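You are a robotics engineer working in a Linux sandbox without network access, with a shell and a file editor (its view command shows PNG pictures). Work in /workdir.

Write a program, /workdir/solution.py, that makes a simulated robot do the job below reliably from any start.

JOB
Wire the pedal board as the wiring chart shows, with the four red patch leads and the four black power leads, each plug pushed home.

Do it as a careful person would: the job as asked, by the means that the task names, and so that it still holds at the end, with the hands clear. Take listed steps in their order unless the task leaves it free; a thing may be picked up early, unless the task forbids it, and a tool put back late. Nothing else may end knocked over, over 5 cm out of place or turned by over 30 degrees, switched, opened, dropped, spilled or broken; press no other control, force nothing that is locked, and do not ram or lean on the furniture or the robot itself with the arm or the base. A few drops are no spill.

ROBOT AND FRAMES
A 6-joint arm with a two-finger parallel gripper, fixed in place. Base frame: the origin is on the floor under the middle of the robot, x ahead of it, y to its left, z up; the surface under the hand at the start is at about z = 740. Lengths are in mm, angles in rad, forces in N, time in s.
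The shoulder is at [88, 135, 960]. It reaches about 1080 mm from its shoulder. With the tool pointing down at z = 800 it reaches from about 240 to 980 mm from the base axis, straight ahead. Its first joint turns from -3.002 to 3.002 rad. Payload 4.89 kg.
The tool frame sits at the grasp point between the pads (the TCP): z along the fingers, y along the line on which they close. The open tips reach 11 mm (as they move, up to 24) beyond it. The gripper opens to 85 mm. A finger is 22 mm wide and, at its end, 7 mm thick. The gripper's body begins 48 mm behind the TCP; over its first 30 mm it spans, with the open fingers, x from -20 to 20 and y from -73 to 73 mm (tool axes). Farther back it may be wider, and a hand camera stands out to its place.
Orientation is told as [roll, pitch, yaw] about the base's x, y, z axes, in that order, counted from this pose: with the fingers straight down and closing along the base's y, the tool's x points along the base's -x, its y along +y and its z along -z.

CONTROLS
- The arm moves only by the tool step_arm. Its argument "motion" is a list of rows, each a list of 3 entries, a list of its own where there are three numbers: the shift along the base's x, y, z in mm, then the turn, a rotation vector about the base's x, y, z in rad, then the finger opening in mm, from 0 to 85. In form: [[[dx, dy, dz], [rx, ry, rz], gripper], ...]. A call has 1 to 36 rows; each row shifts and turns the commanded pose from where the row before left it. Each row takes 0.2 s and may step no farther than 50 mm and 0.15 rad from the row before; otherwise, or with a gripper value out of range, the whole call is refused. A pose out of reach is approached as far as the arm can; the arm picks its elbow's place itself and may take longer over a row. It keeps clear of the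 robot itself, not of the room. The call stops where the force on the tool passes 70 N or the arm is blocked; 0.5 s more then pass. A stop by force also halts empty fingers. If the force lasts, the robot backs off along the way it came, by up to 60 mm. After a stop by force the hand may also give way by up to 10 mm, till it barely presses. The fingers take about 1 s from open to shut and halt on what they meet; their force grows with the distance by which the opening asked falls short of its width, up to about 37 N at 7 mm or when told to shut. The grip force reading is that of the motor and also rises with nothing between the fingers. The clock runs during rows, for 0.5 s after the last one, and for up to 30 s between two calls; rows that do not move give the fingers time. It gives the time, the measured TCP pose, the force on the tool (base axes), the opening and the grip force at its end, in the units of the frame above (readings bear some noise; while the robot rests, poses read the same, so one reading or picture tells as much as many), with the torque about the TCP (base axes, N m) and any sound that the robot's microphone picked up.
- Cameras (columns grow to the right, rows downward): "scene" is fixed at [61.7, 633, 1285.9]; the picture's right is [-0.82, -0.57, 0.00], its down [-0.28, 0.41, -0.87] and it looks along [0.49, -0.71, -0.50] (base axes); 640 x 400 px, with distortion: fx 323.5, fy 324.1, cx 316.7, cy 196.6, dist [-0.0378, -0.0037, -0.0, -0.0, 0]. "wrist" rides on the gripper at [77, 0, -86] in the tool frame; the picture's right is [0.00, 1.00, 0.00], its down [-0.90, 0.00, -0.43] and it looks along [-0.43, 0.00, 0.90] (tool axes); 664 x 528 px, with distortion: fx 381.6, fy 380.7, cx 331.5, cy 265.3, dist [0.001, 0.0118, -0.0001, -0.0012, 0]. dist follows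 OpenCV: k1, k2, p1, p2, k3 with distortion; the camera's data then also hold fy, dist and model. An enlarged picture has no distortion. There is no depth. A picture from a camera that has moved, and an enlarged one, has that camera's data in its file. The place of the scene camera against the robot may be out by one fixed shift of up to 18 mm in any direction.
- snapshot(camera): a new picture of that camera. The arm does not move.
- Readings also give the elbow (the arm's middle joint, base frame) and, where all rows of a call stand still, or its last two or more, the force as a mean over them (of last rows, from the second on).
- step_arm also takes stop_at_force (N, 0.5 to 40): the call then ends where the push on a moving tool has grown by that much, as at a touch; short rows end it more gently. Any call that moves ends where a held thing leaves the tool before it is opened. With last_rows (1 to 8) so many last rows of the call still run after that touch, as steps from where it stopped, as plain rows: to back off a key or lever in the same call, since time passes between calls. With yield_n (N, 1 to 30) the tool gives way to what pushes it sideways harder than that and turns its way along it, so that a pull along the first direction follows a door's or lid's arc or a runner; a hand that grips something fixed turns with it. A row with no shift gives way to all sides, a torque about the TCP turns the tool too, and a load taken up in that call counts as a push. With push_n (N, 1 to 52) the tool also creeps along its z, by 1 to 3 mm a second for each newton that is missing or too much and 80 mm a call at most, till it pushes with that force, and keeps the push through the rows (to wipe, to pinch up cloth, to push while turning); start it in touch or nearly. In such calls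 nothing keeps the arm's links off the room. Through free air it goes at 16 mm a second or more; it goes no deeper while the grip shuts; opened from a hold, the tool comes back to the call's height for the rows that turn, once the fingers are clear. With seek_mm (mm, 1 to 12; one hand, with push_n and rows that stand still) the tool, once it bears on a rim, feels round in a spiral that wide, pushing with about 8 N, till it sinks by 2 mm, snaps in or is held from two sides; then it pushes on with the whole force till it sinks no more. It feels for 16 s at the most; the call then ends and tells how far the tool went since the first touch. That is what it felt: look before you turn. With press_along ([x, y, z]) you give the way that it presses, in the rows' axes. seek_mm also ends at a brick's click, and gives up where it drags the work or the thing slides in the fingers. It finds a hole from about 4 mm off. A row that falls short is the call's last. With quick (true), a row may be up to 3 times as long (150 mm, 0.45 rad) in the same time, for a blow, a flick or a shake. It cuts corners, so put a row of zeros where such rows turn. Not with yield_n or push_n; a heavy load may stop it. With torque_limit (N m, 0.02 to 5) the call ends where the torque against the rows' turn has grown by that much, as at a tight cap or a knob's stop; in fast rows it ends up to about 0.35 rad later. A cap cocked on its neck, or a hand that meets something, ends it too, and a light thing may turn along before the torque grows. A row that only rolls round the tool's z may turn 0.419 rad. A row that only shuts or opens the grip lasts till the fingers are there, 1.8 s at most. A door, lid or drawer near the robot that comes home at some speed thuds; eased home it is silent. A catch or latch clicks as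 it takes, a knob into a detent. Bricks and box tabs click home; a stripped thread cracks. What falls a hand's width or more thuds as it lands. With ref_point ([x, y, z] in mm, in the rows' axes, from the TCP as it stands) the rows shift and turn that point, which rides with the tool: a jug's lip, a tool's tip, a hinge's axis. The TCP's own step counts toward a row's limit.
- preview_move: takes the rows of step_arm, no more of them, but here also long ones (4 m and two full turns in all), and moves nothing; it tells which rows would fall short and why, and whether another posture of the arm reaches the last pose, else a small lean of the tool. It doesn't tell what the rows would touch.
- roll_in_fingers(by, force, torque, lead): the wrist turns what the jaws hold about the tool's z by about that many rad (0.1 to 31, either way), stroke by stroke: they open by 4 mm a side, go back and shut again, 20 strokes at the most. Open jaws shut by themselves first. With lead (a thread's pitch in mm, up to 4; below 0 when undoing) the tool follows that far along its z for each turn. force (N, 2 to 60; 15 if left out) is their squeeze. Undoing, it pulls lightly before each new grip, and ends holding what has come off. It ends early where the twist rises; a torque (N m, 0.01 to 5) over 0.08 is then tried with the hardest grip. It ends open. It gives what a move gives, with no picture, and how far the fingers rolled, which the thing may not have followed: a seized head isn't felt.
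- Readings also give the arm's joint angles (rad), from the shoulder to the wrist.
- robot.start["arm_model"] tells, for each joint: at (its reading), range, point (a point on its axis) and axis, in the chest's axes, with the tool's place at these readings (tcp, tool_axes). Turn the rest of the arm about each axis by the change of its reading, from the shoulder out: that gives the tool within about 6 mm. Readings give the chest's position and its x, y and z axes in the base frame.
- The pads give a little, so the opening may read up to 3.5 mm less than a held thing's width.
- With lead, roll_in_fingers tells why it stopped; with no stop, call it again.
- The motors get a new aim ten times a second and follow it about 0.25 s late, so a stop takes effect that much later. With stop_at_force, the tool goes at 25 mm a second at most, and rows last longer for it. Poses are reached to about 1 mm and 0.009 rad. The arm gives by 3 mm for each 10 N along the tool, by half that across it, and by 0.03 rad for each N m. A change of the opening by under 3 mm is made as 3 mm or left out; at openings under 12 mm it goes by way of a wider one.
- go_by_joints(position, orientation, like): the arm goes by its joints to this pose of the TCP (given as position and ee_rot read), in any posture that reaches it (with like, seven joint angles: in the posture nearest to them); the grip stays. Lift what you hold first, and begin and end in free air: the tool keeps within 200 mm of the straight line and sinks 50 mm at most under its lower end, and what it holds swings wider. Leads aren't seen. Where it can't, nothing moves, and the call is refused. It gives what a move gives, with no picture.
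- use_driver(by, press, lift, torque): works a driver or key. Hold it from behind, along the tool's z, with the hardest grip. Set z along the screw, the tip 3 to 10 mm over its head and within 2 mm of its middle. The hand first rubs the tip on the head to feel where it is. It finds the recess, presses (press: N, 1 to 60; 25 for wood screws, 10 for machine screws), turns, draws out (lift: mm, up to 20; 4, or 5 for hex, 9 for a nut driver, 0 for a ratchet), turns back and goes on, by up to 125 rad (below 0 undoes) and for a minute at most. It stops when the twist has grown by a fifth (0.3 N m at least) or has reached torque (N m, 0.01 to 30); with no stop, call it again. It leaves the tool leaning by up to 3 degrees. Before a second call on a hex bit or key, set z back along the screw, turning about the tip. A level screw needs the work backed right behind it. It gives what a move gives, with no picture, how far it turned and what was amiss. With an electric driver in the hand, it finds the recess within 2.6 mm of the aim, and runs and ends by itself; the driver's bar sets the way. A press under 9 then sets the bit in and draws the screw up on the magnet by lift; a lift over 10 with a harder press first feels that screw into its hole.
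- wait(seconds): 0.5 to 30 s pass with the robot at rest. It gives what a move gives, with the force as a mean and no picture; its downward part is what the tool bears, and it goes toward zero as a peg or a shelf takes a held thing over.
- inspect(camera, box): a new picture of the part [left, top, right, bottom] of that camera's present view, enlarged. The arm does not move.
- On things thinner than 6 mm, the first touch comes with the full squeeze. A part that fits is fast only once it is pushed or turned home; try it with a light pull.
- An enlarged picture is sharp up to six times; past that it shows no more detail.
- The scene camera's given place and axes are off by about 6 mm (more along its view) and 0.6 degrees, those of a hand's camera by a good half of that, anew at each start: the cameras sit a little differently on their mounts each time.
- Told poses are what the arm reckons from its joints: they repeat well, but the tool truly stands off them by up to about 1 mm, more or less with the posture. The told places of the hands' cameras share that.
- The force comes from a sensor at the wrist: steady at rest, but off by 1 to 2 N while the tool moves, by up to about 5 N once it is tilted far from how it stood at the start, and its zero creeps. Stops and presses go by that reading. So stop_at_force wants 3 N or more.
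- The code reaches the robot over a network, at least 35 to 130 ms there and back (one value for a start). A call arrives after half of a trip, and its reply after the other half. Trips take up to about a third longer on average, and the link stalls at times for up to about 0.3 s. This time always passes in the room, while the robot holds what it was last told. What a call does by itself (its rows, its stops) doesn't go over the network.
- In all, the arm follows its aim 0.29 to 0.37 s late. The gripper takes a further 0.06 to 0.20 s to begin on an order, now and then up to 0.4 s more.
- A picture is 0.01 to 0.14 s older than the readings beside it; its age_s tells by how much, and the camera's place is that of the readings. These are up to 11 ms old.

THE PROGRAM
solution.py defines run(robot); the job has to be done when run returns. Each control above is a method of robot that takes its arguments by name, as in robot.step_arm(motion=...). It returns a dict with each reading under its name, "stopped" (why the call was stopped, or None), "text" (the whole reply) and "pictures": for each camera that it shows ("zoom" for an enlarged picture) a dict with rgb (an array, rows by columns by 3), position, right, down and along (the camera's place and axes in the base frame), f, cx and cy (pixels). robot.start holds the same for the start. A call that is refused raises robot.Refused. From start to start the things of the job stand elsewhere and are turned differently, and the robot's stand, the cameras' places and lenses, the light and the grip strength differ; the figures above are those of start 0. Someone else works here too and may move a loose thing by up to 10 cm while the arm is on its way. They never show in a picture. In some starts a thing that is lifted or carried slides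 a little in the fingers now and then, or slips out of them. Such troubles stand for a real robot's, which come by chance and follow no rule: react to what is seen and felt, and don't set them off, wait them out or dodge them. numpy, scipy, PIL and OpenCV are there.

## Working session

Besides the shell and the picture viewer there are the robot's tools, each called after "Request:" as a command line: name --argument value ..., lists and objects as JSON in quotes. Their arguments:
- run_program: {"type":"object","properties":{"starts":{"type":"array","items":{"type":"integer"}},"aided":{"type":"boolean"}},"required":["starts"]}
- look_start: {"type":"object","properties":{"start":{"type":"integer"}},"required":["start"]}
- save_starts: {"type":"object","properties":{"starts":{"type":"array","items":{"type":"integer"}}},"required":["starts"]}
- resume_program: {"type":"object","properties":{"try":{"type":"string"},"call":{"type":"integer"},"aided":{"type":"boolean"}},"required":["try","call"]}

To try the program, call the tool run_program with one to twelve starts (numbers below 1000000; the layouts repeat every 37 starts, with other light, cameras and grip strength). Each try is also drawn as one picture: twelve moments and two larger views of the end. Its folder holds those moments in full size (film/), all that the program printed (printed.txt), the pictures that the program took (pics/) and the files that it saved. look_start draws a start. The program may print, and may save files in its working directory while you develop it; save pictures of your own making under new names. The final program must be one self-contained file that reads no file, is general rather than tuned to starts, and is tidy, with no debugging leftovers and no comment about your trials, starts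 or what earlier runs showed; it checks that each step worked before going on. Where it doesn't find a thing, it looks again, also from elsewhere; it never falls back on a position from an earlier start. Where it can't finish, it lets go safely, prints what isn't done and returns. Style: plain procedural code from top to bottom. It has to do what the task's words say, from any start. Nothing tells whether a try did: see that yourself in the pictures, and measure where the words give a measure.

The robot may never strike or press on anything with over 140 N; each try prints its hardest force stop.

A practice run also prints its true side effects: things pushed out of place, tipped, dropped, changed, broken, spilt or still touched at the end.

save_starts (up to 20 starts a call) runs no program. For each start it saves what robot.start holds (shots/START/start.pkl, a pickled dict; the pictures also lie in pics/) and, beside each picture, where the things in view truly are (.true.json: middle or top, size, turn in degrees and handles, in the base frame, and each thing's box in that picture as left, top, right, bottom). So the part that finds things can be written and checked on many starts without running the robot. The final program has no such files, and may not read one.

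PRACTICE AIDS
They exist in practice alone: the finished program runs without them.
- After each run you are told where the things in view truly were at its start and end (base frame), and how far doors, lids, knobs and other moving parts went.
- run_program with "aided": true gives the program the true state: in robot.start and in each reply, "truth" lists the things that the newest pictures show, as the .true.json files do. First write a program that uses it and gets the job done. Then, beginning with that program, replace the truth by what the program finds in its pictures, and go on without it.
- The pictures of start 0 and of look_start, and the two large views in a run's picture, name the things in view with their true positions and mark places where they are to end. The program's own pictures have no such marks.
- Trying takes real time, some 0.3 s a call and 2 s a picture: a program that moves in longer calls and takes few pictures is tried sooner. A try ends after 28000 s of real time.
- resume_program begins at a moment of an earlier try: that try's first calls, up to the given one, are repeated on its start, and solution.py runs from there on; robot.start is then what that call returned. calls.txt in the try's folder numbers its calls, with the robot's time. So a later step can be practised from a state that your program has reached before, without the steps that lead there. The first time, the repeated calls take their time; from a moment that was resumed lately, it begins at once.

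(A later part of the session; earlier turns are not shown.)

```bash
cd /workdir && python summ.py 041; python summ.py 039; cat seats.py; ls; ls runs | wc -l
```

```text
041_start137  0:DeI+ 1:ChO/s0+ 2:De9/s 3:Su4+ 4:Su1/s 5:Dr9/s 6:PhO+ 7:ChI+ 8:Su3/s 9:Ch9+ 10:DeO+ 11:AmI/s-9-+ 12:Su2/sw+ 13:Ph9/s 14:PhI+/BOARDMOVED 15:DrO+ END16 OK
041_start206 /POSTURE 400 600 0.9 0:Su2/s 1:Ph9/s 2:PhI+ 3:DrO+ 4:Dr9/s 5:Su1/ASIDEc/w2.6 6:Su1/s 7:PhO+ 8:ChI+ 9:Su3/s 10:Ch9/s 11:ChO+ 12:DeI/sw+ 13:Su4/s 14:De9/s 15:DeO+ 16:AmI+ END16 OK
041_start242  0:Dr9/s 1:Su1/s 2:ChI+ [3:7leads] 4:PhO+ 5:ChO+ 6:DeI+ 7:Su2/s 8:Ph9/s-4----- 10:Ph9/sw+ 11:Ch9/s 12:Su3/sw/s 13:PhI+ 14:DrO+ 15:Su4/s 16:De9/s-2+ 17:DeO+ 18:AmI+ END16 OK
041_start280 /POSTURE 400 600 0.1 0:Su2/s 1:Ph9/s 2:PhI+ 3:DrO+ 4:Dr9/s 5:Su1/ASIDEc/w2.3 6:Su1+ 7:PhO-+ 8:ChI+ 9:Su3+ 10:Ch9/s 11:ChO+ 12:DeI/sw+ 13:Su4/s 14:De9/s 15:DeO+ 16:AmI-+/BOARDMOVED END16 OK
041_start354 /POSTURE 400 700 -0.7 0:Su2/s 1:Ph9/s 2:PhI+ 3:DrO+ 4:Dr9/s 5:Su1/ASIDEc/w2.5 6:Su1/s/BOARDMOVED 7:PhO+ 8:ChI+ 9:Su3/s 10:Ch9/s 11:ChO-+ 12:DeI/sw+ 13:Su4/s 14:De9/s 15:DeO+ 16:AmI+ END16 OK
041_start376  0:Su1/s 1:Dr9/s 2:Su3/s 3:Ch9/s 4:PhO+ 5:ChI/sw+ 6:Su2/s 7:Ph9/SIDE/s 8:ChO/s-8+ 9:DeI/sw+ 10:PhI/s-9+ 11:DrO+ 12:Su4/s 13:De9/s 14:DeO/s-7+ 15:AmI-+ END16 OK
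041_start391  0:Su2/s 1:Ph9/s 2:PhI+ 3:DrO+ 4:Dr9/s 5:Su1/ASIDEc/w2.3 6:Su1/s 7:PhO+ 8:ChI+ 9:Su3/s 10:Ch9/s 11:ChO+ 12:DeI/sw+ 13:Su4/s 14:De9/s 15:DeO+ 16:AmI+ END16 OK
041_start392  0:Su2/s 1:Ph9/s 2:PhI+ 3:DrO+ 4:Su3/s 5:Ch9/s 6:ChO+ 7:DeI+ 8:Dr9/s 9:Su1/sw/s 10:PhO/ASIDEc/w4.5 11:PhO+ 12:ChI/sw+ 13:Su4/s 14:De9/s 15:DeO+ 16:AmI/s-8-+ END16 OK
041_start395  0:Dr9/s 1:Su1/s/BOARDMOVED 2:Ph9/s 3:Su2/sw/w0.0 4:Su2/sw/s 5:PhO+ 6:ChI+ 7:Su3/s 8:Ch9/s 9:ChO+ 10:DeI+ 11:PhI/s-3+ 12:DrO+ 13:Su4/s 14:De9/s 15:DeO+ 16:AmI-+ END16 OK
041_start428 /POSTURE 400 700 -0.7 0:Su2/s 1:Ph9/s 2:PhI-+ 3:DrO-+ 4:Dr9/s/BOARDMOVED 5:Su1/ASIDEc/w2.3 6:Su1/s 7:PhO-+ 8:ChI+ 9:Su3+ 10:Ch9/s 11:ChO+ 12:DeI/sw+ 13:Su4/s 14:De9/s 15:DeO+ 16:AmI+ END16 OK
039_start24  0:Su2/s 1:Ph9/s 2:PhI/s-10+ 3:DrO+ 4:Dr9+ 5:Su1/ASIDEc/w2.4/BOARDMOVED 6:Su1/s 7:PhO+ 8:ChI+ 9:Su3/sw/s 10:Ch9/s 11:ChO+ 12:DeI+ 13:Su4/s 14:De9/s 15:DeO/ASIDEc/w3.6 16:DeO/sw/s-8+ 17:AmI-+/BOARDMOVED END16 OK
039_start61  0:Su2/s 1:Ph9/s 2:PhI/s-9+ 3:DrO+ 4:Dr9/s-2+ 5:Su1/ASIDEc/w2.4 6:Su1/s 7:PhO+ 8:ChI-+ 9:Su3/sw+ 10:Ch9/s 11:ChO+ 12:DeI+ 13:Su4/s 14:De9/s 15:DeO/ASIDEc/w3.6 16:DeO+ 17:AmI+ END16 OK
039_start95 /POSTURE 0:Su2/s 1:Ph9/s 2:PhI+ [3:7leads] 4:DrO+ 5:Dr9/s 6:Su1/ASIDEc/w2.4 7:Su1/s 8:PhO+ 9:ChI+ 10:Su3/s 11:Ch9/s 12:ChO+ 13:DeI/sw+ 14:Su4/s 15:De9/s 16:DeO+ 17:AmI+ END16 OK
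039_start98  0:Su2/s 1:Ph9/s 2:PhI-+ 3:DrO/s-8+ 4:Dr9/s 5:Su1/ASIDEc/w2.9 6:Su1/s 7:PhO-+ 8:ChI--+ 9:Su3/SIDE/s-1+ 10:Ch9/s 11:ChO+ 12:DeI+ 13:Su4/s 14:De9/s 15:DeO/ASIDEc/w4.0 16:DeO/sw+ 17:AmI+ END16 OK
039_start112  0:Dr9/s 1:Su1/s 2:Su3+ 3:Ch9/s 4:ChO+ 5:DeI/sw+ 6:PhO+ 7:ChI/sw+ 8:Su2/sw/s 9:Ph9+ 10:PhI/s-8-+ 11:DrO+ 12:Su4/s 13:De9/s 14:DeO+ 15:AmI+ END16 OK
039_start132 /POSTURE 0:Su2/s-2+ 1:Ph9/s 2:PhI+ 3:DrO+ 4:Dr9/s-3+ 5:Su1/ASIDEc/w2.3 6:Su1/s 7:PhO+/BOARDMOVED 8:ChI-+ 9:Su3+ 10:Ch9/s 11:ChO+ 12:DeI/sw+ 13:Su4/s 14:De9/s 15:DeO/s-8+ 16:AmI+ END16 OK
039_start354  END0 | ound. Not seen to be wired: DRIVE OUT - PHASE IN, PHASE OUT - CHORUS IN, CHORUS OUT - DELAY IN, DELAY OUT - AMP IN, SUPPLY 1 - DRIVE 9V, SUPPLY 2 - PHASE 9V, SUPPLY 3 - CHORUS 9V, SUPPLY 4 - DELAY 9V.
039_start428  END0 | ound. Not seen to be wired: DRIVE OUT - PHASE IN, PHASE OUT - CHORUS IN, CHORUS OUT - DELAY IN, DELAY OUT - AMP IN, SUPPLY 1 - DRIVE 9V, SUPPLY 2 - PHASE 9V, SUPPLY 3 - CHORUS 9V, SUPPLY 4 - DELAY 9V.
import pickle,glob,numpy as np,sys
from types import SimpleNamespace
for d in sorted(glob.glob('runs/%s*'%sys.argv[1])):
    L=[l.split() for l in open(d+'/log.txt').read().replace('[',' ').replace(']',' ').replace('(',' ').replace(')',' ').split('\n') if l]
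    S=[l for l in L if l[2]=='seat'];B=np.array([l[3:9] for l in L if l[2]=='board'],float)
    print(d[9:],' '.join(l[5] if l[5]=='None' else '%.1f'%float(l[5]) for l in S),'| minfit',min([l[7] for l in S if len(l)>7],default=0),'| board %.2f %.1f'%(B[:,:2].min(),abs(B[:,2:]).max()))
build.sh
crop.py
dev.py
dev2.py
e0.npy
ed.py
exp.sh
inject.py
inject2.py
inject3.py
lib0.py
mont.py
moved.py
pics
postures.py
pushes.py
resume.py
runs
seats.py
shots
snare.py
solution.py
src
start0
summ.py
t1.py
t_cal.py
t_fit.py
t_rise.py
trail.py
151
```

```bash
cd /workdir && cat src/c_camera.py src/e_survey.py
```

```text
# ---------------------------------------------------------------- the hand camera

CAMERA_AT = np.array([-77.0, 0.0, 86.0])
CAMERA_AXES = np.array([[0, 0.902, 0.431], [1, 0, 0], [0, 0.431, -0.902]])


def snapshot():
    return state.robot.snapshot(camera="wrist")["pictures"]["wrist"]


def enlarged(box):
    return state.robot.inspect(camera="wrist", box=[int(edge) for edge in box])["pictures"]["zoom"]


def camera_pose(picture):
    """The camera's place and axes in the board's frame, corrected for how it sits on its mount."""
    axes = np.array([picture["right"], picture["down"], picture["along"]]).T
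    place = picture["position"] + axes @ state.mount[:3]
    axes = axes @ Rotation.from_rotvec(state.mount[3:]).as_matrix()
    return (place - state.origin) @ state.axes, state.axes.T @ axes


def project(picture, points):
    """The pixels at which a picture shows points."""
    place, axes = camera_pose(picture)
    seen = (points - place) @ axes
    depth = np.maximum(seen[..., 2], 1.0)
    x, y = seen[..., 0] / depth, seen[..., 1] / depth
    if "dist" in picture:
        k1, k2, p1, p2, k3 = picture["dist"]
        r2 = np.minimum(x * x + y * y, 1.6)
        gain = 1 + r2 * (k1 + r2 * (k2 + r2 * k3))
        x, y = (x * gain + 2 * p1 * x * y + p2 * (r2 + 2 * x * x),
                y * gain + 2 * p2 * x * y + p1 * (r2 + 2 * y * y))
    return np.stack([x * picture["f"] + picture["cx"],
                     y * picture.get("fy", picture["f"]) + picture["cy"]], -1)


def sample(image, pixels):
    """An image's values at a two-dimensional array of pixels; zero outside the image."""
    return cv2.remap(np.asarray(image, np.float32), pixels.astype(np.float32), None, cv2.INTER_LINEAR)


def flat_view(picture, xs, ys, height):
    """The picture laid flat on a level plane: rows along x, columns along y."""
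    points = np.stack(np.meshgrid(xs, ys, [height], indexing="ij"), -1)[:, :, 0]
    return sample(picture["rgb"], project(picture, points))


def best_match(image, pattern, mask=None):
    """How well a pattern matches an image at best, and by how many cells that is off the image's middle."""
    match = cv2.matchTemplate(image, np.float32(pattern), cv2.TM_CCOEFF_NORMED, mask=mask)
    match = np.where(np.abs(match) <= 1.001, match, 0)
    i, j = np.unravel_index(match.argmax(), match.shape)
    if min(i, j) == 0 or max(i, j) == len(match) - 1:
        return 0.0, np.zeros(2)
    fine = [0.5 * (a - c) / (a - 2 * b + c) for a, b, c in (match[i - 1:i + 2, j], match[i, j - 1:j + 2])]
    return match[i, j], np.add((i, j), fine) - len(match) // 2


def soft_step(value):
    return 0.5 + 0.5 * np.tanh(value)


# ---------------------------------------------------------------- seeing the leads from above

MAP_X = np.arange(-400.0, 60.0)
MAP_Y = np.arange(-520.0, 600.0)
TRACE_STEPS = 30
LOOKOUTS = [(-170, 40, 510), (-190, 180, 510), (-290, -70, 480)]


def new_plug(kind, place, yaw, pitch=0.0, socket=None):
    return SimpleNamespace(kind=kind, place=np.array(place, float), yaw=yaw, pitch=pitch, socket=socket,
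                           likeness=0.4)


def seated_plug(name, gap=0.0):
    return new_plug(SOCKETS[name][0], socket_place(name) - [gap, 0, 0], 0.0, socket=name)


def along_plug(plug, distance):
    """Points on a plug's axis, so far ahead of its body's front face."""
    return plug.place + np.multiply.outer(distance, heading(plug.yaw, plug.pitch))


def colour_maps(rgb, blur):
    """How surely each pixel is red, and how surely grey (black or metal), beside the brown bench."""
    level = np.log(cv2.GaussianBlur(np.float32(rgb / state.bench_colour), (0, 0), blur) + 0.02)
    return {"red": soft_step((level[..., 0] - level[..., 1] - 0.5) / 0.2),
            "grey": soft_step((level[..., 2] - level[..., 0] - 0.22) / 0.11),
            "level": level[..., 0]}


def bench_maps(pictures):
    """Maps of the bench at 1 mm a cell, from pictures that were taken at one place."""
    views = [flat_view(picture, MAP_X, MAP_Y, 5.0) for picture in pictures]
    seen = [ndimage.binary_erosion(view.max(2) > 0, iterations=3) for view in views]
    before_board = np.outer((MAP_X > -240) & (MAP_X < -30), (MAP_Y > -300) & (MAP_Y < 330))
    whole, covered = views[0], seen[0]
    for view, part in zip(views[1:], seen[1:]):
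        both = covered & part
        whole = np.where(covered[..., None], whole, view * whole[both].mean() / view[both].mean())
        covered = covered | part
    state.bench_colour = np.median(whole[covered & before_board], axis=0)
    whole[~covered | np.outer(MAP_X > -4, (MAP_Y > -305) & (MAP_Y < 400))] = state.bench_colour
    maps = colour_maps(whole, 0.7)
    level = maps["level"]
    disc = cv2.getStructuringElement(cv2.MORPH_ELLIPSE, (9, 9))
    dark_line = soft_step((cv2.morphologyEx(level, cv2.MORPH_BLACKHAT, disc) - 0.45) / 0.2)
    dark_line *= 1 - cv2.dilate(maps["red"], disc)
    maps["black"] = maps["grey"] * soft_step((-0.1 - level) / 0.12)
    maps["metal"] = soft_step((level + 0.25 * maps["grey"] - 0.1) / 0.15) * (1 - maps["red"])
    # A plug's body goes on under a cable of the other colour that lies across it.
    dark = soft_step((0.1 - level) / 0.15)
    for kind, other in itertools.permutations(SHAPES):
        crossed = 0.7 * cv2.dilate(maps[other], None) * cv2.dilate(maps[kind], disc)
        maps[kind + " body"] = np.maximum(maps[kind], crossed)
    maps["red body"] = np.maximum(maps["red body"], dark * cv2.morphologyEx(maps["red"], cv2.MORPH_CLOSE, disc))
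    maps["black cable"] = np.maximum(np.maximum(maps["black"], dark_line), 0.55 * cv2.dilate(maps["red"], None))
    maps["red cable"] = np.maximum(maps["red"], 0.4 * maps["black"])
    for kind in SHAPES:
        maps[kind + " cable"][~covered] = 0.5
        maps[kind + " cable"] = cv2.GaussianBlur(maps[kind + " cable"], (0, 0), 0.8)
    maps["eye"] = camera_pose(pictures[0])[0]
    maps["rgb"] = whole  #DBG
    brown = (maps["grey"] < 0.3) & (maps["red"] < 0.3)
    state.front_edge = bench_edge(brown & (level > 0.5))
    state.left_edge = 330 + np.sum((brown & covered)[before_board.any(1)][:, MAP_Y > 330].mean(0) > 0.15)
    return maps


def bench_edge(wood):
    """The bench's front edge as x for each y of the map, from where its pale wooden lip begins."""
    wood = ndimage.binary_opening(wood, np.ones((3, 15))) & (MAP_X < -150)[:, None]
    columns = np.flatnonzero(wood.any(0) & (np.abs(MAP_Y) < 300))
    if len(columns) < 100:
        return np.full(len(MAP_Y), MAP_X[0])
    lip = MAP_X[-1] - wood[::-1, columns].argmax(0)
    half = len(columns) // 2
    slope = np.median((lip[-half:] - lip[:half]) / (columns[-half:] - columns[:half]))
    return np.median(lip - slope * MAP_Y[columns]) + slope * MAP_Y - 10


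def read_map(maps, name, x, y, z=5.0):
    """A map's values where it shows the points of two-dimensional arrays x, y, z."""
    eye = maps["eye"]
    stretch = (eye[2] - 5.0) / (eye[2] - z)
    return sample(maps[name], np.stack([eye[1] + (y - eye[1]) * stretch - MAP_Y[0],
                                        eye[0] + (x - eye[0]) * stretch - MAP_X[0]], -1))


# What a lying plug looks like: map, weight, places along its axis, places across it.
LOOKS = {
    "red": [("red body", 0.6, range(-28, 0, 4), (-5, -2, 2, 5)), ("red", -0.4, range(-28, 0, 4), (-9, 9)),
            ("red", -0.2, (-33, 3), (-5, 0, 5)), ("black", 0.15, (-37, -35, -33), (-1, 1)),
            ("metal", 0.13, range(5, 29, 4), (-1, 1)), ("grey", 0.12, range(5, 29, 4), (-1, 1))],
    "black": [("black body", 0.65, range(-24, -1, 3), (-4.2, -2.5, 2.5, 4.2)),
              ("black", -0.4, range(-24, -1, 3), (-8, 8)), ("black", -0.15, (-32, 3), (-5.5, 5.5)),
              ("black", 0.15, range(-42, -26, 3), (0,)), ("metal", 0.2, (3, 5, 7), (-1, 0, 1)),
              ("black", -0.1, (12, 15, 18), (0,))],
}


def plug_likeness(maps, kind, poses):
    """How well the maps fit a lying plug at each pose (x, y of the body's middle, and yaw)."""
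    x, y, yaw = poses.T[:, :, None]
    total = 0.0
    for name, weight, alongs, acrosses in LOOKS[kind]:
        along, across = (grid.ravel() for grid in np.meshgrid(alongs, acrosses))
        along = along + SHAPES[kind].body / 2
        total = total + weight * read_map(maps, name, x + along * np.cos(yaw) - across * np.sin(yaw),
                                          y + along * np.sin(yaw) + across * np.cos(yaw),
                                          SHAPES[kind].radius).mean(1)
    return total


def find_loose_plugs(maps, kind, seated):
    """The plugs of one kind that lie on the bench, the clearest first."""
    shape, eye = SHAPES[kind], maps["eye"]
    bulk = cv2.GaussianBlur(maps[kind + " body"], (0, 0), 3.0)
    likely = (bulk > 0.6) & (cv2.blur(maps[kind], (31, 31)) < 0.8) & (bulk > cv2.dilate(bulk, None) - 0.04)
    likely &= (MAP_X[:, None] > state.front_edge) & (MAP_Y < state.left_edge + 30)
    spots = np.unique(np.argwhere(likely) // 3, axis=0) * 3 + [MAP_X[0] + 1, MAP_Y[0] + 1]
    for plug in seated:
        body = along_plug(plug, np.linspace(-shape.body - 4, 0, 8))
        body = eye[:2] + (body - eye)[:, :2] * (eye[2] - 5) / (eye[2] - SOCKET_HEIGHT)
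        spots = spots[np.linalg.norm(spots[:, None] - body, axis=2).min(1) > shape.radius]
    yaws = np.linspace(-np.pi, np.pi, 36, endpoint=False)
    rough = []
    for spot in spots:
        poses = np.column_stack([np.tile(spot, (len(yaws), 1)), yaws])
        likeness = plug_likeness(maps, kind, poses)
        rough.append((likeness.max(), poses[likeness.argmax()]))
    nearby = np.array(list(itertools.product(np.linspace(-2.1, 2.1, 7), np.linspace(-2.1, 2.1, 7),
                                             np.linspace(-0.16, 0.16, 9))))
    plugs = []
    for likeness, pose in sorted(rough, key=lambda entry: -entry[0]):
        bodies = [along_plug(plug, np.linspace(-shape.body - 4, 4, 12))[:, :2] for plug in plugs]
        if likeness < 0.38 or any(np.linalg.norm(body - pose[:2], axis=1).min() < 8 for body in bodies):
            continue
        likeness = plug_likeness(maps, kind, pose + nearby)
        x, y, yaw = pose + nearby[np.argsort(-likeness)[:6]].mean(0)
        plugs.append(new_plug(kind, [x, y, shape.radius] + heading(yaw) * shape.body / 2, wrapped(yaw)))
        plugs[-1].likeness = likeness.max()
    return sorted((plug for plug in plugs if plug.likeness > 0.46), key=lambda plug: -plug.likeness)


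def cable_height(plug, distance):
    """About how high a cable runs, so far along it from its plug."""
    low = SHAPES[plug.kind].cable_radius
    return low + (plug.place[2] - low) * np.cos(np.minimum(distance / 125.0, 1) * np.pi / 2) ** 2


def trace_half(maps, plug):
    """The likeliest ways of a cable from a plug to its middle: points, last headings and costs."""
    shape = SHAPES[plug.kind]
    step = shape.cable / 2 / TRACE_STEPS
    bends = np.array([-0.5, -0.32, -0.18, -0.07, 0, 0.07, 0.18, 0.32, 0.5])
    ways = along_plug(plug, -shape.body - shape.sleeve)[None, None, :2]
    yaws, costs = np.array([plug.yaw + np.pi]), np.zeros(1)
    for count in range(1, TRACE_STEPS + 1):
        parent = np.repeat(np.arange(len(ways)), len(bends))
        bend = np.tile(bends, len(ways))
        yaws = yaws[parent] + bend
        stride = step * heading(yaws)[:, :2]
        ends = ways[parent, -1] + stride
        probes = np.stack([ends, ends - stride / 2], 1)
        shown = read_map(maps, plug.kind + " cable", probes[..., 0], probes[..., 1],
                         cable_height(plug, count * step)).mean(1)
        costs = costs[parent] + 2.0 * (1 - shown) ** 2 + 3.0 * bend ** 2
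        order = np.argsort(costs)
        cells = np.round(np.column_stack([ends / 1.5, yaws / 0.15]))[order] @ [1e6, 1e3, 1]
        keep = order[np.sort(np.unique(cells, return_index=True)[1])[:350]]
        ways = np.concatenate([ways[parent[keep]], ends[keep, None]], 1)
        yaws, costs = yaws[keep], costs[keep]
    heights = cable_height(plug, step * np.arange(TRACE_STEPS + 1))
    return np.dstack([ways, np.tile(heights, (len(ways), 1))]), yaws, costs


def join_halves(one, other):
    """The cheapest cable made of two traced halves: its cost and its points."""
    gap = other[0][None, :, -1, :2] - one[0][:, None, -1, :2]
    forward = heading(one[1])[:, None, :2]
    lengthwise = (gap * forward).sum(2)
    sideways = gap[..., 1] * forward[..., 0] - gap[..., 0] * forward[..., 1]
    costs = (one[2][:, None] + other[2] + 3.0 * wrapped(one[1][:, None] - other[1] + np.pi) ** 2
             + np.minimum((lengthwise / 9) ** 2 + (sideways / 4) ** 2, 40))
    i, j = np.unravel_index(costs.argmin(), costs.shape)
    return costs[i, j], np.concatenate([one[0][i], other[0][j][-2::-1]])


def strangeness(one, other):
    """How far two plugs are from where the two ends of any one lead were last known to be."""
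    gaps = [sum(min(np.linalg.norm(new.place - old.place), 40) for new, old in zip((one, other), ends))
            for lead in state.leads if lead.kind == one.kind for ends in (lead.plugs, lead.plugs[::-1])]
    return min(gaps, default=0.0)


def hidden_plugs(kind, shown):
    """Loose plugs that showed at the last look but don't now: a lead may have come to hang over them."""
    return [new_plug(kind, old.place, old.yaw) for lead in state.leads for old in lead.plugs
            if lead.kind == kind and not old.socket and failures_at(old) < 2
            and all(np.linalg.norm(old.place - new.place) > 8 for new in shown)]


def find_leads(maps, kind, with_hidden):
    """The four leads of one kind, each with its two plugs and its cable; fewer where plugs don't show."""
    seated = [seated_plug(name) for name in sorted(state.filled) if SOCKETS[name][0] == kind]
    plugs = (seated + find_loose_plugs(maps, kind, seated))[:12]
    plugs += hidden_plugs(kind, plugs)[:2 * with_hidden]
    halves = [trace_half(maps, plug) for plug in plugs]
    doubts = [-10 if plug.socket else 30 * max(0.8 - plug.likeness, 0) for plug in plugs]
    options = {}
    for i, j in itertools.combinations(range(len(plugs)), 2):
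        misfit, cable = join_halves(halves[i], halves[j])
        if misfit < 38:
            cost = (misfit + doubts[i] + doubts[j] + 0.15 * strangeness(plugs[i], plugs[j])
                    - 12 * (frozenset((plugs[i].socket, plugs[j].socket)) in state.wired))
            options[i, j] = SimpleNamespace(kind=kind, plugs=[plugs[i], plugs[j]], cable=cable, cost=cost)
            options[i, j].misfit = misfit  #DBG
    choices = [pairs for count in range(5) for pairs in itertools.combinations(options, count)
               if len(set(sum(pairs, ()))) == 2 * count]
    return [options[pair] for pair in min(choices, key=lambda pairs: sum(options[p].cost - 45 for p in pairs))]


def go_to_lookout(eye=LOOKOUTS[0]):
    """Bring the camera to a place high over the bench, facing the leads."""
    attitude = turn(0, 0, np.arctan2(40 - eye[1], eye[2])) @ turn(0, 0.2 + np.arctan2(eye[0] + 170, eye[2]))
    go(eye - attitude @ CAMERA_AT, attitude, 14)


def survey():
    """Look down on the bench and work out how the leads lie; look from elsewhere if one is missing."""
    best = []
    for eye in LOOKOUTS:
        for _ in range(6):
            go_to_lookout(eye)
            if eye is not LOOKOUTS[0] or not follow_board(snapshot()):
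                break
        maps = bench_maps([enlarged([0, 5, 400, 321]), enlarged([264, 5, 664, 321])])
        leads = [lead for kind in SHAPES for lead in find_leads(maps, kind, eye is LOOKOUTS[-1])]
        dbg_survey(maps, leads)  #DBG
        best = max(best, leads, key=len)
        if len(best) == len(CHART):
            break
    state.leads = best
    state.wired |= {frozenset(plug.socket for plug in lead.plugs) for lead in best} & set(map(frozenset, CHART))
```

```bash
cd /workdir && cat src/f_close.py src/g_room.py src/h_plan.py
```

```text
# ---------------------------------------------------------------- seeing one plug from near by

def outline(kind):
    """Points of a plug's outline: place along the axis, radius, angle round it, and the end faced."""
    shape = SHAPES[kind]
    back = -shape.body - shape.sleeve
    runs = [(3, shape.pin - 2, shape.pin_radius, shape.pin_radius, 6),
            (-shape.body + 1, -1, shape.radius, shape.radius, 14),
            (-shape.body - 2, back + 1, shape.sleeve_radii[0] - 0.35, shape.sleeve_radii[1] + 0.2, 5)]
    points = [(along, radius, angle, 0) for first, last, wide, narrow, count in runs for angle in (0, np.pi)
              for along, radius in np.linspace((first, wide), (last, narrow), count)]
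    rims = [(0, shape.radius, 1, 16), (shape.pin - 0.6, shape.pin_radius - 0.2, 1, 8),
            (-shape.body, shape.radius - 0.3, -1, 16), (back, shape.sleeve_radii[1], -1, 4)]
    points += [(along, radius, angle, end) for along, radius, end, count in rims
               for angle in np.linspace(0.35, np.pi - 0.35, count)]
    return np.array(points).T


def outline_pixels(picture, points, poses, margin):
    """For poses (x, y, z, yaw, pitch) of a plug, pixels just inside and just outside of its outline."""
    along, radius, angle, end = points[:, None, :, None]
    axis = heading(poses[:, 3], poses[:, 4])[:, None]
    middle = poses[:, None, :3] + along * axis
    sight = middle - camera_pose(picture)[0]
    sight /= np.linalg.norm(sight, axis=2, keepdims=True)
    across = np.cross(axis, sight)
    across /= np.linalg.norm(across, axis=2, keepdims=True)
    facing = np.sign((sight * axis).sum(2, keepdims=True)) * np.cross(axis, across)
    rim = middle + radius * (np.cos(angle) * across + end * np.sin(angle) * facing)
    outward = margin * (np.cos(angle) * across + end * np.sin(angle) * np.cross(sight, across))
    return project(picture, rim - outward), project(picture, rim + outward)


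def search(score, guess, spread):
    """Climb to the best of score(poses, margin) by ever narrower random tries."""
    chance = np.random.default_rng(0)
    tries = guess + chance.normal(size=(900, len(guess))) * spread
    for margin in np.geomspace(1.8, 0.5, 12):
        best = tries[np.argsort(-score(tries, margin))[:30]]
        tries = best.mean(0) + chance.normal(size=(250, 30)) @ (best - best.mean(0)) * 1.25 / np.sqrt(30)
    return best.mean(0), score(best.mean(0)[None], 0.7)[0]


def outline_fit(kind, points, views, poses, margin):
    """How well a plug's outline stands out from the bench in views of (picture, colour maps), up to 1."""
    on_red = (points[1] > 6) & (kind == "red")
    total = 0.0
    for picture, colours in views:
        inner, outer = outline_pixels(picture, points, poses, margin)
        red, grey = (sample(colours[name], inner) - sample(colours[name], outer) for name in ("red", "grey"))
        contrast = np.maximum(np.where(on_red, red, grey), -0.1)
        total = total + (1 - (1 - contrast) ** 2).mean(1)
    return total / len(views)


def fit_loose_plug(plug, pictures):
    """A plug's exact pose by its outline, and how well that fits. It may lie, be propped up or hang on other leads."""
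    half, points = SHAPES[plug.kind].body / 2, outline(plug.kind)
    points[1, points[0] > 0] *= 0.62    # the pin's flanks mirror the bench, so it looks thinner
    views = [(picture, colour_maps(picture["rgb"], 1.3)) for picture in pictures]

    def score(poses, margin):
        poses = poses + np.pad(heading(poses[:, 3], poses[:, 4]) * half, ((0, 0), (0, 2)))
        return outline_fit(plug.kind, points, views, poses, margin)

    middle, spread = along_plug(plug, -half), [2.0, 2.0, 2.0, 0.06, 0.06]
    sight = (LOOKOUTS[0] - middle) / LOOKOUTS[0][2]
    seated = [along_plug(seated_plug(name), -half) for name in state.filled]
    pose, fit = search(score, np.r_[middle, plug.yaw, 0], spread)
    for rise, pitch in ((7, -0.35), (16, 0), (27, 0), (38, 0.1)):
        other, other_fit = search(score, np.r_[middle + rise * sight, plug.yaw, pitch], spread)
        if other_fit > fit and all(np.linalg.norm(other[:3] - place) > 9 for place in seated):
            pose, fit = other, other_fit
    pose, fit = search(score, pose, spread)
    return new_plug(plug.kind, pose[:3] + heading(*pose[3:]) * half, wrapped(pose[3]), pose[4]), fit


def picture_of(point, width):
    """An enlarged picture, so many pixels of the whole view wide, round a point."""
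    place, attitude = hand_pose()
    seen = ((point - place) @ attitude - CAMERA_AT) @ CAMERA_AXES
    lens = state.lens
    size = np.array(lens["rgb"].shape[1::-1])
    half = size * width / size[0] / 2
    middle = np.clip(seen[:2] / seen[2] * lens["f"] + [lens["cx"], lens["cy"]], half, size - half)
    return enlarged([*(middle - half), *(middle + half)])


def look_closely(plug):
    """Look at a plug from both sides above it; gives its exact pose, or None if it isn't there."""
    middle = along_plug(plug, -8.0)
    yaw = np.clip(wrapped(2 * plug.yaw) / 2, -0.4, 0.4)
    pictures, roll, side = [], 0.42, np.copysign(1, way_to_arm(middle)[1])
    for _ in range(2):
        for tilt in np.arange(0, 0.6, 0.04):
            attitude = turn(yaw, 0, side * (roll - tilt)) @ turn(0, -0.15 - 0.7 * tilt)
            place = middle + attitude @ [0, 0, 120]
            place[0] = min(place[0], -55)
            if in_reach(place, attitude):
                break
        go(place, attitude, 20)
        pictures.append(picture_of(middle, 210))
        roll = min(-0.42, roll - tilt - 0.65)
    found, fit = fit_loose_plug(plug, pictures)
    dbg("close", plug, found, fit)  #DBG
    return found if fit > 0.38 else None


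def see_seat(name):
    """How far the plug in a socket is from home, seen from where the hand is; None if the socket is empty."""
    kind, along = SOCKETS[name]
    shape, points = SHAPES[kind], outline(kind)
    picture = picture_of(socket_place(name) - [24, 0, 0], 175)
    if see_socket(picture, name, 4) is not None:
        dbg("seat", name, None)  #DBG
        return None
    poses = np.array(list(itertools.product(np.arange(-shape.pin, 4, 0.25), along + np.linspace(-1.8, 1.8, 13),
                                            [SOCKET_HEIGHT], [0], [0])))
    fits = outline_fit(kind, points[:, points[0] < 10 - shape.body], [(picture, colour_maps(picture["rgb"], 1.3))],
                       poses, 0.5)
    dbg("seat", name, poses[fits.argmax(), :2] - [0, along], fits.max())  #DBG
    return HOME_DEPTH - poses[fits.argmax(), 0] if fits.max() > 0.25 else None


# ---------------------------------------------------------------- room for the fingers

# Corners of the gripper's body and of the camera, in the hand's axes from the TCP.
HAND_CORNERS = np.array([(x, y * side, z) for side in (-1, 1) for x, y, z in (
    (11, 20, -24), (-11, 20, -24), (14, 36, 20), (-14, 36, 20), (20, 64, 50), (-20, 64, 50),
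    (20, 64, 85), (-20, 64, 85), (37, 15, 90), (-100, 25, 70), (-55, 25, 70))])


def plug_balls(plug):
    """A plug as a row of balls: x, y, z and radius."""
    shape = SHAPES[plug.kind]
    stiff = shape.sleeve + (4 if plug.socket else -2)    # right behind a seated plug, its cable can't give way
    along = np.arange(-shape.body - stiff, shape.pin - 1, 3.0)
    on_body = (along < -3) & (along > 3 - shape.body)
    return np.column_stack([along_plug(plug, along), np.where(on_body, shape.radius, 3.5)])


def lead_balls(lead, without=None, skip=8):
    """A lead as balls, leaving out one of its plugs with so many points of the cable behind it."""
    first, last = (skip * (plug is without) for plug in lead.plugs)
    cable = lead.cable[first:len(lead.cable) - last]
    return np.concatenate([np.insert(cable, 3, SHAPES[lead.kind].cable_radius, axis=1)]
                          + [plug_balls(plug) for plug in lead.plugs if plug is not without])


def other_balls(plug, skip=8):
    return np.concatenate([lead_balls(lead, plug, skip) for lead in state.leads])


def lead_of(plug):
    return next(lead for lead in state.leads if any(plug is end for end in lead.plugs))


def other_end(plug):
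    return next((other for lead in state.leads for end, other in (lead.plugs, lead.plugs[::-1]) if end is plug), None)


def new_grasp(point, yaw, radius, lean, floor):
    """Fingers astride a point of a lead, their tips so high over the bench; far out they lean toward the arm."""
    inward = way_to_arm(point) @ turn(yaw) * [1, 0.3, 0]
    inward /= np.linalg.norm(inward)
    for tilt in np.arange(0, 0.6, 0.04):
        attitude = turn(yaw, 0, -tilt * inward[1]) @ turn(0, lean + tilt * inward[0])
        height = floor + np.abs(attitude[2]) @ [FINGER_HALF_WIDTH, radius + FINGER_PLAY + 7, FINGER_REACH]
        place = point + attitude[:, 2] * (height - point[2]) / attitude[2, 2]
        if in_reach(place, attitude) and in_reach(place + 55 * UP, attitude):
            break
    return SimpleNamespace(point=point, radius=radius, floor=floor, place=place, attitude=attitude, tilt=tilt,
                           entry=np.zeros(3))


def firm_grasp(plug, shift=0.0, lean=0.0):
    """The deep grasp of a plug's body with which it can be pushed home."""
    shape = SHAPES[plug.kind]
    point = along_plug(plug, shift - shape.hold)
    return new_grasp(point, plug.yaw, shape.radius, shape.lean + lean - plug.pitch, max(point[2] - 8.0, 0.7))


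def crowding(grasp, balls, offset=(0, 0, 0)):
    """How deep the balls reach into the room that a grasp needs; below zero, how far they keep off."""
    ahead, aside, _ = np.abs((balls[:, :3] - grasp.point - offset) @ grasp.attitude).T
    top, floor = balls[:, 2] + balls[:, 3], grasp.floor + offset[2]
    thickness = np.where(balls[:, 3] > 3, np.interp(top - floor, [10, 18], [7, 13]), 7)
    depth = balls[:, 3] + np.minimum(FINGER_HALF_WIDTH - ahead, grasp.radius + FINGER_PLAY + thickness - aside)
    lies_across = (aside < grasp.radius) & (top > grasp.point[2] + offset[2] - grasp.radius + 1.5)
    return depth[lies_across | (top > floor)].max(initial=-30.0)


def meets_board(place, attitude):
    """Whether the hand would touch the pedals or the amp in a pose."""
    x, y, z = (place + HAND_CORNERS @ attitude.T).T
    return bool(np.any((x > -4) & (y > -310) & (y < 400) & (z < np.where(y > 245, 140, 78))))


def best_firm_grasp(plug, balls):
    """The firm grasp with most room, and how crowded it is. The fingers may come down farther along
    the plug, or beside and just above it, and sweep leads off it on their way to the grasp."""
    shape = SHAPES[plug.kind]
    top = along_plug(plug, [0, -shape.body])[:, 2].max() + shape.radius + 3
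    hard = (balls[:, 3] > 3) & (balls[:, 2] > 24)
    options = []
    for shift, lean in itertools.product(range(-10, 3, 2), (0.0, -0.25)):
        grasp = firm_grasp(plug, shift, lean)
        if meets_board(grasp.place, grasp.attitude) or abs(plug.yaw) > 1.6:
            continue
        lengthwise = [(ahead, 0, 0) for ahead in range(-28 - shift, 30 - shift, 2)]
        sideways = list(itertools.product((0, -8, -16), range(-33, 34, 6), [top - grasp.floor]))
        for entries, unswept in ((lengthwise, hard), (sideways, hard | (balls[:, 2] < top + 4))):
            stays = crowding(grasp, balls[unswept])
            for entry in np.array(entries) @ turn(plug.yaw).T:
                depth = max(stays, crowding(grasp, balls, entry), crowding(grasp, balls[hard], entry * [0.5, 0.5, 1]))
                cost = max(depth, -3) + 5 * (depth > 1) + 0.3 * abs(shift) - 8 * lean + 0.2 * np.linalg.norm(entry)
                if not meets_board(grasp.place + entry, grasp.attitude):
                    options.append((cost + state.chance.uniform(0, state.setbacks), depth, grasp, entry))
    if not options:
        return None, np.inf
    _, depth, grasp, grasp.entry = min(options, key=lambda option: option[0])
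    return grasp, depth


def best_light_grasp(plug, cable_only):
    """The grasp with most room by which a hemmed-in plug can be moved: on its pin, body or cable."""
    shape, lead = SHAPES[plug.kind], lead_of(plug)
    cable = lead.cable if plug is lead.plugs[0] else lead.cable[::-1]
    balls, yaw = other_balls(plug), wrapped(2 * plug.yaw) / 2
    stations = [(along, shape.radius) for along in np.arange(-shape.body - 5, 6, 3.0)]
    stations += [(along, shape.pin_radius) for along in np.arange(14, shape.pin, 4.0)] + [(-shape.body - 13.5, 4.1)]
    options = []
    for (along, radius), floor in itertools.product(stations, (0.8, 3.8, 5.3)):
        point = along_plug(plug, along)
        if floor < point[2] - 1.2 and not cable_only:
            grasp = new_grasp(point, yaw, radius, 0.0, max(floor, point[2] - 7.0))
            options.append((crowding(grasp, balls), 0.4 * floor + 0.06 * abs(along + shape.hold), grasp))
    for index in range(3, 22):
        dx, dy, _ = cable[index - 1] - cable[index + 1]
        grasp = new_grasp(cable[index], wrapped(2 * np.arctan2(dy, dx)) / 2, shape.cable_radius, 0.0, 0.0)
        options.append((crowding(grasp, other_balls(plug, index + 8)) + 2, 4 + 0.2 * index, grasp))
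    costs = [max(crowded, -2) + 6 * (crowded > 0.5) + awkward + 99 * meets_board(grasp.place, grasp.attitude)
             + state.chance.uniform(0, 1.5 * state.setbacks) for crowded, awkward, grasp in options]
    return options[np.argmin(costs)][2]


def overlap(plug, balls):
    """For each ball of a plug, how deep other balls reach into it as seen from above."""
    own = plug_balls(plug)
    return (own[:, 3:] + balls[:, 3] - np.linalg.norm(own[:, None, :2] - balls[:, :2], axis=2)).max(1)


def loose_neighbour(plug):
    """The loose plug that lies closest against a plug, if any."""
    others = [other for lead in state.leads for other in lead.plugs if other is not plug and not other.socket]
    nearness = [overlap(plug, plug_balls(other)).max() for other in others]
    return others[np.argmax(nearness)] if max(nearness, default=-np.inf) > -10 else None


def free_spot(plug, pull=None):
    """A clear place near by to lay a plug down; with pull, one that lies about that way."""
    shape, balls, partner = SHAPES[plug.kind], other_balls(plug), other_end(plug) or plug
    middle = along_plug(plug, -shape.hold)
    balls = balls[np.argsort(np.linalg.norm(balls[:, :2] - middle[:2], axis=1))[:250]]
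    eased = plug.yaw - np.clip(plug.yaw, -1.6, 1.6)
    yaws = [plug.yaw] if pull is not None else [eased - 0.35, eased, eased + 0.35]
    options = []
    for dx, dy, yaw in itertools.product(range(-100, 61, 10), range(-72, 73, 6), yaws):
        spot = new_plug(plug.kind, [middle[0] + dx, middle[1] + dy, shape.radius] + shape.hold * heading(yaw), yaw)
        x, y, _ = spot.place
        cost = (max(crowding(firm_grasp(spot), balls), -7 - state.setbacks) + 0.04 * np.hypot(dx, dy)
                + 2 * abs(yaw - plug.yaw) + max(x + shape.pin + 15, 0) + max(abs(y - 40) - 320, 0)
                + max(np.interp(y, MAP_Y, state.front_edge) + 90 - x, 0)
                + 0.2 * max(np.linalg.norm(spot.place - partner.place) - 170, 0))
        if pull is not None:
            cost += max(abs(pull[:2] @ [dx, dy] - 45) - 15, 0) + 0.15 * abs(pull[:2] @ [dy, -dx])
        options.append((cost, spot))
    options.sort(key=lambda option: option[0])
    return min(options[:150], key=lambda option: option[0] + max(overlap(option[1], balls).max(), -2))[1]


# ---------------------------------------------------------------- choosing what to do next

def wired_lead(link):
    """About how a lead will lie once it joins two sockets."""
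    kind = SOCKETS[link[0]][0]
    shape = SHAPES[kind]
    plugs = [seated_plug(name) for name in link]
    start, end = (along_plug(plug, -shape.body - shape.sleeve) for plug in plugs)
    share = np.linspace(0, 1, 4 * TRACE_STEPS + 1)
    depth = np.sqrt(shape.cable ** 2 - 1.35 * (end[1] - start[1]) ** 2) / 2 - 8
    x = start[0] - depth * 4 * share * (1 - share)
    y = start[1] + (end[1] - start[1]) * share ** 2 * (3 - 2 * share)
    z = cable_height(plugs[0], start[0] - x)
    return SimpleNamespace(kind=kind, plugs=plugs, cable=np.column_stack([x, y, z]))


def trailing_plugs(plug, name, side):
    """Where a plug may come to lie once the other end of its lead is in a socket: it swings ahead and outward."""
    x, y, z = plug.place
    gap = (y - SOCKETS[name][1]) * side
    gap = min(gap - 0.45 * (x + 20) * np.clip((150 - gap) / 110, 0.15, 1), 230)
    lag = 0.3 if plug.kind == "black" else 0.0
    return [new_plug(plug.kind, [(x + 27) * np.clip((way - 75) / 60, lag, 0.9) - 27, SOCKETS[name][1] + way * side, z],
                     side * np.clip((way - 35) / 110, -0.5, 1.15)) for way in (gap - 18, gap, gap + 18)]


def hindrance(grasp, balls):
    """How much trouble things would give in a grasp: more if they hang over it, and most if they can't give way."""
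    high = balls[balls[:, 2] > 24]
    return (np.interp(crowding(grasp, balls), [-9, 1, 12], [0, 2, 3])
            + np.interp(crowding(grasp, high), [-9, 2], [0, 4])
            + np.interp(crowding(grasp, high[high[:, 3] > 3]), [-12, 2], [0, 10]))


def plan_next_lead(leads, links):
    """The plug and socket to begin with, for the order that buries fewest waiting plugs under wired leads."""
    wired = [lead_balls(wired_lead(link)) for link in links]
    loose = [lead_balls(lead) for lead in leads]
    fixed = [lead_balls(lead) for lead in state.leads if any(plug.socket for plug in lead.plugs)]
    steps = []
    for (i, lead), (j, link) in itertools.product(enumerate(leads), enumerate(links)):
        if lead.kind != SOCKETS[link[0]][0]:
            continue
        ends = sorted(lead.plugs, key=lambda end: end.place[1])
        for plug, name, side in zip(ends, sorted(link, key=lambda name: SOCKETS[name][1]), (1, -1)):
            trailing = trailing_plugs(other_end(plug), name, side)
            grasps, shares = [firm_grasp(end) for end in [plug] + trailing], [1, 0.3, 0.4, 0.3]
            by_fixed, by_leads, by_links = ([np.dot([hindrance(grasp, balls) for grasp in grasps], shares)
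                                             for balls in group] for group in (fixed, loose, wired))
            by_leads[i] = hindrance(grasps[0], lead_balls(lead, plug))
            gap = (trailing[1].place[1] - SOCKETS[name][1]) * side
            own = (((plug.place[1] - SOCKETS[name][1]) / 110) ** 2 + 5 * grasps[0].tilt + 3 * failures_at(plug)
                   + np.interp(gap, [25, 65, 170, 230], [14, 0, 0, 2]) + sum(by_fixed) + 4 * (plug.likeness < 0.46)
                   + max(abs(other_end(plug).place[1] - SOCKETS[name][1]) - 200, 0) / 15)
            steps.append((i, j, plug, name, own, by_leads, by_links))
    plans = {(frozenset(), frozenset()): (0.0, None)}
    while True:
        longer = {}
        for (moved, made), (cost, first) in plans.items():
            for i, j, plug, name, own, by_leads, by_links in steps:
                if i not in moved and j not in made:
                    total = (cost + own + sum(by_leads) - sum(by_leads[k] for k in moved)
                             + sum(by_links[k] for k in made))
                    key = moved | {i}, made | {j}
                    if key not in longer or total < longer[key][0]:
                        longer[key] = total, first or (plug, name)
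        if not longer:
            return min(plans.values(), key=lambda plan: plan[0])[1]
        plans = longer


def failures_at(plug):
    """How often it has gone wrong with a plug at this place."""
    return sum(np.linalg.norm(plug.place[:2] - place[:2]) < 10 for place in state.failures)


def choose_job():
    """The loose plug to put in next and its socket, or None; a begun lead is finished first."""
    jobs = [(plug, MATES[partner.socket]) for lead in state.leads for plug, partner in (lead.plugs, lead.plugs[::-1])
            if partner.socket and not plug.socket and MATES[partner.socket] not in state.filled]
    if state.setbacks > 7 or all(failures_at(plug) > 3 for plug, _ in jobs):
        leads = [lead for lead in state.leads if not any(plug.socket for plug in lead.plugs)]
        jobs.insert(0, plan_next_lead(leads, [link for link in CHART if state.filled.isdisjoint(link)]))
    return min(filter(None, jobs), key=lambda job: failures_at(job[0]), default=None)
```

```bash
cd /workdir && python seats.py 041 && ls runs/041_start137/pics | head -12 && ls runs | awk -F_ '{print $1}' | sort | uniq -c | tr '\n' ' '; ls runs/00[1-4]*/pics | head -60 | tr '\n' ' '; ls runs | head -30 | tr '\n' ' '
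```

```text
start137 0.8 1.0 1.0 1.0 0.8 0.8 0.8 1.0 0.5 0.5 0.2 0.2 0.5 0.8 0.5 0.2 | minfit 0.58 | board 0.96 1.1
start206 1.5 1.5 1.5 1.5 1.2 1.0 0.8 1.2 1.5 1.2 1.5 1.5 1.5 1.2 1.5 1.5 | minfit 0.59 | board 0.96 0.8
start242 0.8 None None None 1.5 1.2 1.8 None None 1.5 None 1.2 1.0 None None None 1.5 2.0 2.0 1.8 1.8 1.0 1.5 1.2 1.8 1.8 1.5 1.8 1.8 2.0 1.8 1.8 | minfit 0.59 | board 0.97 0.9
start280 1.0 0.8 1.0 0.5 0.8 1.0 1.2 1.2 0.5 0.2 1.0 1.0 0.8 0.8 1.0 1.0 | minfit 0.55 | board 0.98 1.0
start354 0.8 0.8 0.8 0.5 0.5 0.8 0.8 0.8 0.8 0.5 0.8 0.8 1.0 1.0 1.0 1.2 | minfit 0.56 | board 0.98 1.3
start376 2.0 1.8 1.8 1.8 1.5 1.2 1.5 1.2 1.2 1.0 1.2 1.2 1.2 1.5 1.0 0.5 | minfit 0.57 | board 0.98 1.0
start391 1.5 1.8 1.5 1.2 1.5 1.2 1.5 1.2 1.5 1.5 1.5 1.5 1.5 1.8 1.8 1.8 | minfit 0.58 | board 0.98 0.8
start392 1.2 1.0 1.2 1.2 1.2 1.0 0.5 1.0 1.2 1.0 1.0 1.0 1.0 1.2 1.0 1.0 | minfit 0.60 | board 0.96 0.6
start395 0.5 0.8 0.5 0.2 0.2 0.2 -0.2 0.2 0.0 0.0 0.0 0.2 0.5 0.5 0.2 0.2 | minfit 0.56 | board 0.96 1.1
start428 1.5 1.2 1.2 1.2 1.2 1.2 1.5 1.5 2.0 1.5 1.5 1.5 1.8 1.8 1.8 1.5 | minfit 0.61 | board 0.97 1.1
000_scene.json
000_scene.png
000_wrist.json
000_wrist.png
002_wrist.json
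002_wrist.png
005_wrist.json
005_wrist.png
007_wrist.json
007_wrist.png
010_wrist.json
010_wrist.png
      1 002       1 003       1 004       1 005       1 006      10 007       3 008       1 009       1 010       1 011       4 012       1 013       1 014       8 015       1 016       1 017       1 018       1 019       1 020       1 021       8 022       9 023      12 024       8 025       8 026      12 027       3 028       2 029       7 030       8 031       1 032       1 033       1 034      10 035       1 038       8 039       1 040      10 041 runs/002_start1/pics: 000_scene.json 000_scene.png 000_wrist.json 000_wrist.png  runs/003_start0/pics: 000_scene.json 000_scene.png 000_wrist.json 000_wrist.png 002_wrist.json 002_wrist.png 004_wrist.json 004_wrist.png 005_zoom.json 005_zoom.png 008_zoom.json 008_zoom.png 010_zoom.json 010_zoom.png 012_zoom.json 012_zoom.png 014_zoom.json 014_zoom.png 017_zoom.json 017_zoom.png 019_zoom.json 019_zoom.png 021_zoom.json 021_zoom.png  runs/004_start0/pics: 000_scene.json 000_scene.png 000_wrist.json 000_wrist.png 002_zoom.json 002_zoom.png 003_zoom.json 003_zoom.png 004_zoom.json 004_zoom.png 005_zoom.json 005_zoom.png 006_zoom.json 006_zoom.png 009_wrist.json 009_wrist.png 011_wrist.json 011_wrist.png 013_wrist.json 013_wrist.png 016_wrist.json 016_wrist.png 018_wrist.json 018_wrist.png 020_wrist.json 020_wrist.png 023_wrist.json 002_start1 003_start0 004_start0 005_start0 006_start0 007_start0 007_start1 007_start2 007_start3 007_start4 007_start5 007_start6 007_start7 007_start8 007_start9 008_start0 008_start1 008_start4 009_start4 010_start1 011_start4 012_start0 012_start1 012_start2 012_start4 013_start4 014_start4 015_start1 015_start2 015_start3 
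```

```bash
cd /workdir && awk '/SURVEY 8 /,/SURVEY 11 /' runs/041_start242/log.txt | cut -c1-220 | grep -v ' seat '; echo; awk '/SURVEY 3 /,/SURVEY 5 /' runs/041_start395/log.txt | cut -c1-220
```

```text
  369 p32 SURVEY 8 8 (4 4 3 3 22 18 13 16) .
  369 p32 JOB <black [ -30.3 -212.9    5.8] y-0.68 p0.00 > PHASE 9V
  376 p34 close <black [ -30.3 -212.9    5.8] y-0.68 p0.00 > <black [ -31.1 -211.5    5.7] y-0.65 p-0.03 > 0.60
  376 p34 crowded -0.16
  383 p34 down 0.00 [0. 0. 0.] [ 0.04 -0.42 -0.08] [-0.82  1.43 -0.2 ] False
  385 p34 grip 11.60 31.90 [-0.98  1.11 -0.55]
  393 p34 carried 15.68 True 11.60 [-0.49  0.5  -0.7 ] None
  395 p34 before [-13.5   -0.18   0.08] [-0.91  0.37 -0.5 ] False
  396 p34 rim [-9.68  0.04 -0.52] [ 0.51  0.63 -0.7 ]
  414 p34 seek [-3.92 -2.19  4.48] [-8.09  1.13 -0.94]  None
  415 p34 stopped [-2.87 -0.23 -0.3 ] [1.76 3.5  0.2 ] stopped in row 5: the force on the tool changed by as much as was asked; the commanded pose now lies on the row's line, as far along as the tool got
  417 p34 push PHASE 9V [-2.87 -0.23 -0.3 ] [1.68 3.39 0.18] (-0.08 -0.10 0.07)  False
  419 p34 push PHASE 9V [0.05 0.72 0.3 ] [-21.17   4.48   2.14] (0.31 0.29 0.11)  False
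  422 p34 push PHASE 9V [1.25 0.19 0.3 ] [-21.24   3.99   1.62] (0.29 0.21 0.11)  False
  424 p34 push PHASE 9V [ 1.96 -0.01 -0.6 ] [-21.52   3.82   1.49] (0.27 0.23 0.08)  False
  427 p34 push PHASE 9V [ 3.58 -0.24  0.6 ] [-21.7    3.62   2.29] (0.24 0.22 0.08)  False
  428 p34 pressed [3.65 0.07 0.  ] [-21.67   3.7    2.33] 
  441 p34 board (0.98 0.97) [ 0.5  -0.07] [ 0.23 -0.2 ]
  441 p36 SURVEY 9 8 (4 4 3 3 21 19 13 17) .
  460 p52 board (0.98 0.99) [ 0.38 -0.22] [ 0.15 -0.22]
  460 p54 SURVEY 10 8 (4 4 3 3 21 17 13 17) .
  460 p54 JOB <black [  -3.9 -127.4    5.8] y0.19 p0.00 > PHASE 9V
  467 p56 close <black [  -3.9 -127.4    5.8] y0.19 p0.00 > <black [  -6.5 -126.8    6.2] y0.22 p-0.00 > 0.57
  467 p56 crowded -12.32
  474 p56 down 0.00 [-1.95 -0.44  0.  ] [ 0.31 -0.34  0.45] [ 0.08  0.49 -0.2 ] False
  478 p56 grip 11.60 31.70 [-0.16  0.29 -0.43]
  484 p56 carried 12.25 True 11.60 [-0.01 -0.28 -0.5 ] None
  485 p56 before [-14.06  -0.4   -0.25] [ 0.15  0.42 -0.5 ] False
  490 p56 push PHASE 9V [ 1.29 -0.33 -0.85] [-17.07  -0.47   0.32] (0.13 0.18 0.01) snap False
  491 p56 pressed [ 1.43 -0.   -0.1 ] [-21.52  -0.26   3.02] snap
  504 p56 board (0.98 0.99) [ 0.26 -0.18] [ 0.08 -0.43]
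  504 p58 SURVEY 11 8 (4 4 3 4 21 21 13 17) .

  170 p14 SURVEY 3 8 (3 2 3 2 8 7 10 9) .
  170 p14 JOB <black [-128.    -6.7    5.8] y0.68 p0.00 > SUPPLY 2
  177 p16 close <black [-128.    -6.7    5.8] y0.68 p0.00 > <black [-128.1   -6.9    6.9] y0.66 p-0.02 > 0.62
  177 p16 crowded -2.08
  184 p16 down 0.00 [-17.36 -13.51   0.  ] [-0.24 -0.45  1.46] [-0.01  0.5   2.7 ] False
  189 p16 grip 0.00 33.70 [-1.83 -2.22  5.51]
  202 p16 board (0.98 0.99) [-0.28  0.22] [-0.32  0.08]
  202 p18 SURVEY 4 8 (3 2 3 2 8 7 10 9) .
  202 p18 JOB <black [-106.1    8.5    5.8] y0.94 p0.00 > SUPPLY 2
  208 p20 close <black [-106.1    8.5    5.8] y0.94 p0.00 > <black [-105.1    9.5    6.7] y0.94 p0.01 > 0.63
  208 p20 crowded -1.73
  216 p20 down 0.00 [-3.56 -4.83  0.  ] [-0.07 -0.75 -0.16] [ 0.  -0.1  0.4] False
  220 p20 grip 11.60 44.30 [-0.32 -0.64 -0.28]
  228 p20 carried 10.35 True 11.60 [ 0.2 -0.3 -0.8] None
  230 p20 before [-14.12  -0.47   0.03] [0.3 0.2 0.1] False
  232 p20 rim [-7.52 -0.58 -0.37] [-1.8  -0.12 -1.  ]
  235 p20 seek [ 0.68 -0.47  0.43] [-8.4   0.14 -0.04] snap stopped in row 3: it sank and bears again, or is held from two sides; the commanded pose is now the measured one
  237 p20 pressed [ 0.28 -0.21 -1.  ] [-19.27   2.96   1.37] snap
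  249 p20 board (0.98 0.99) [-0.14 -0.26] [-0.12 -0.17]
  249 p22 SURVEY 5 8 (3 3 3 3 9 9 10 9) .
```

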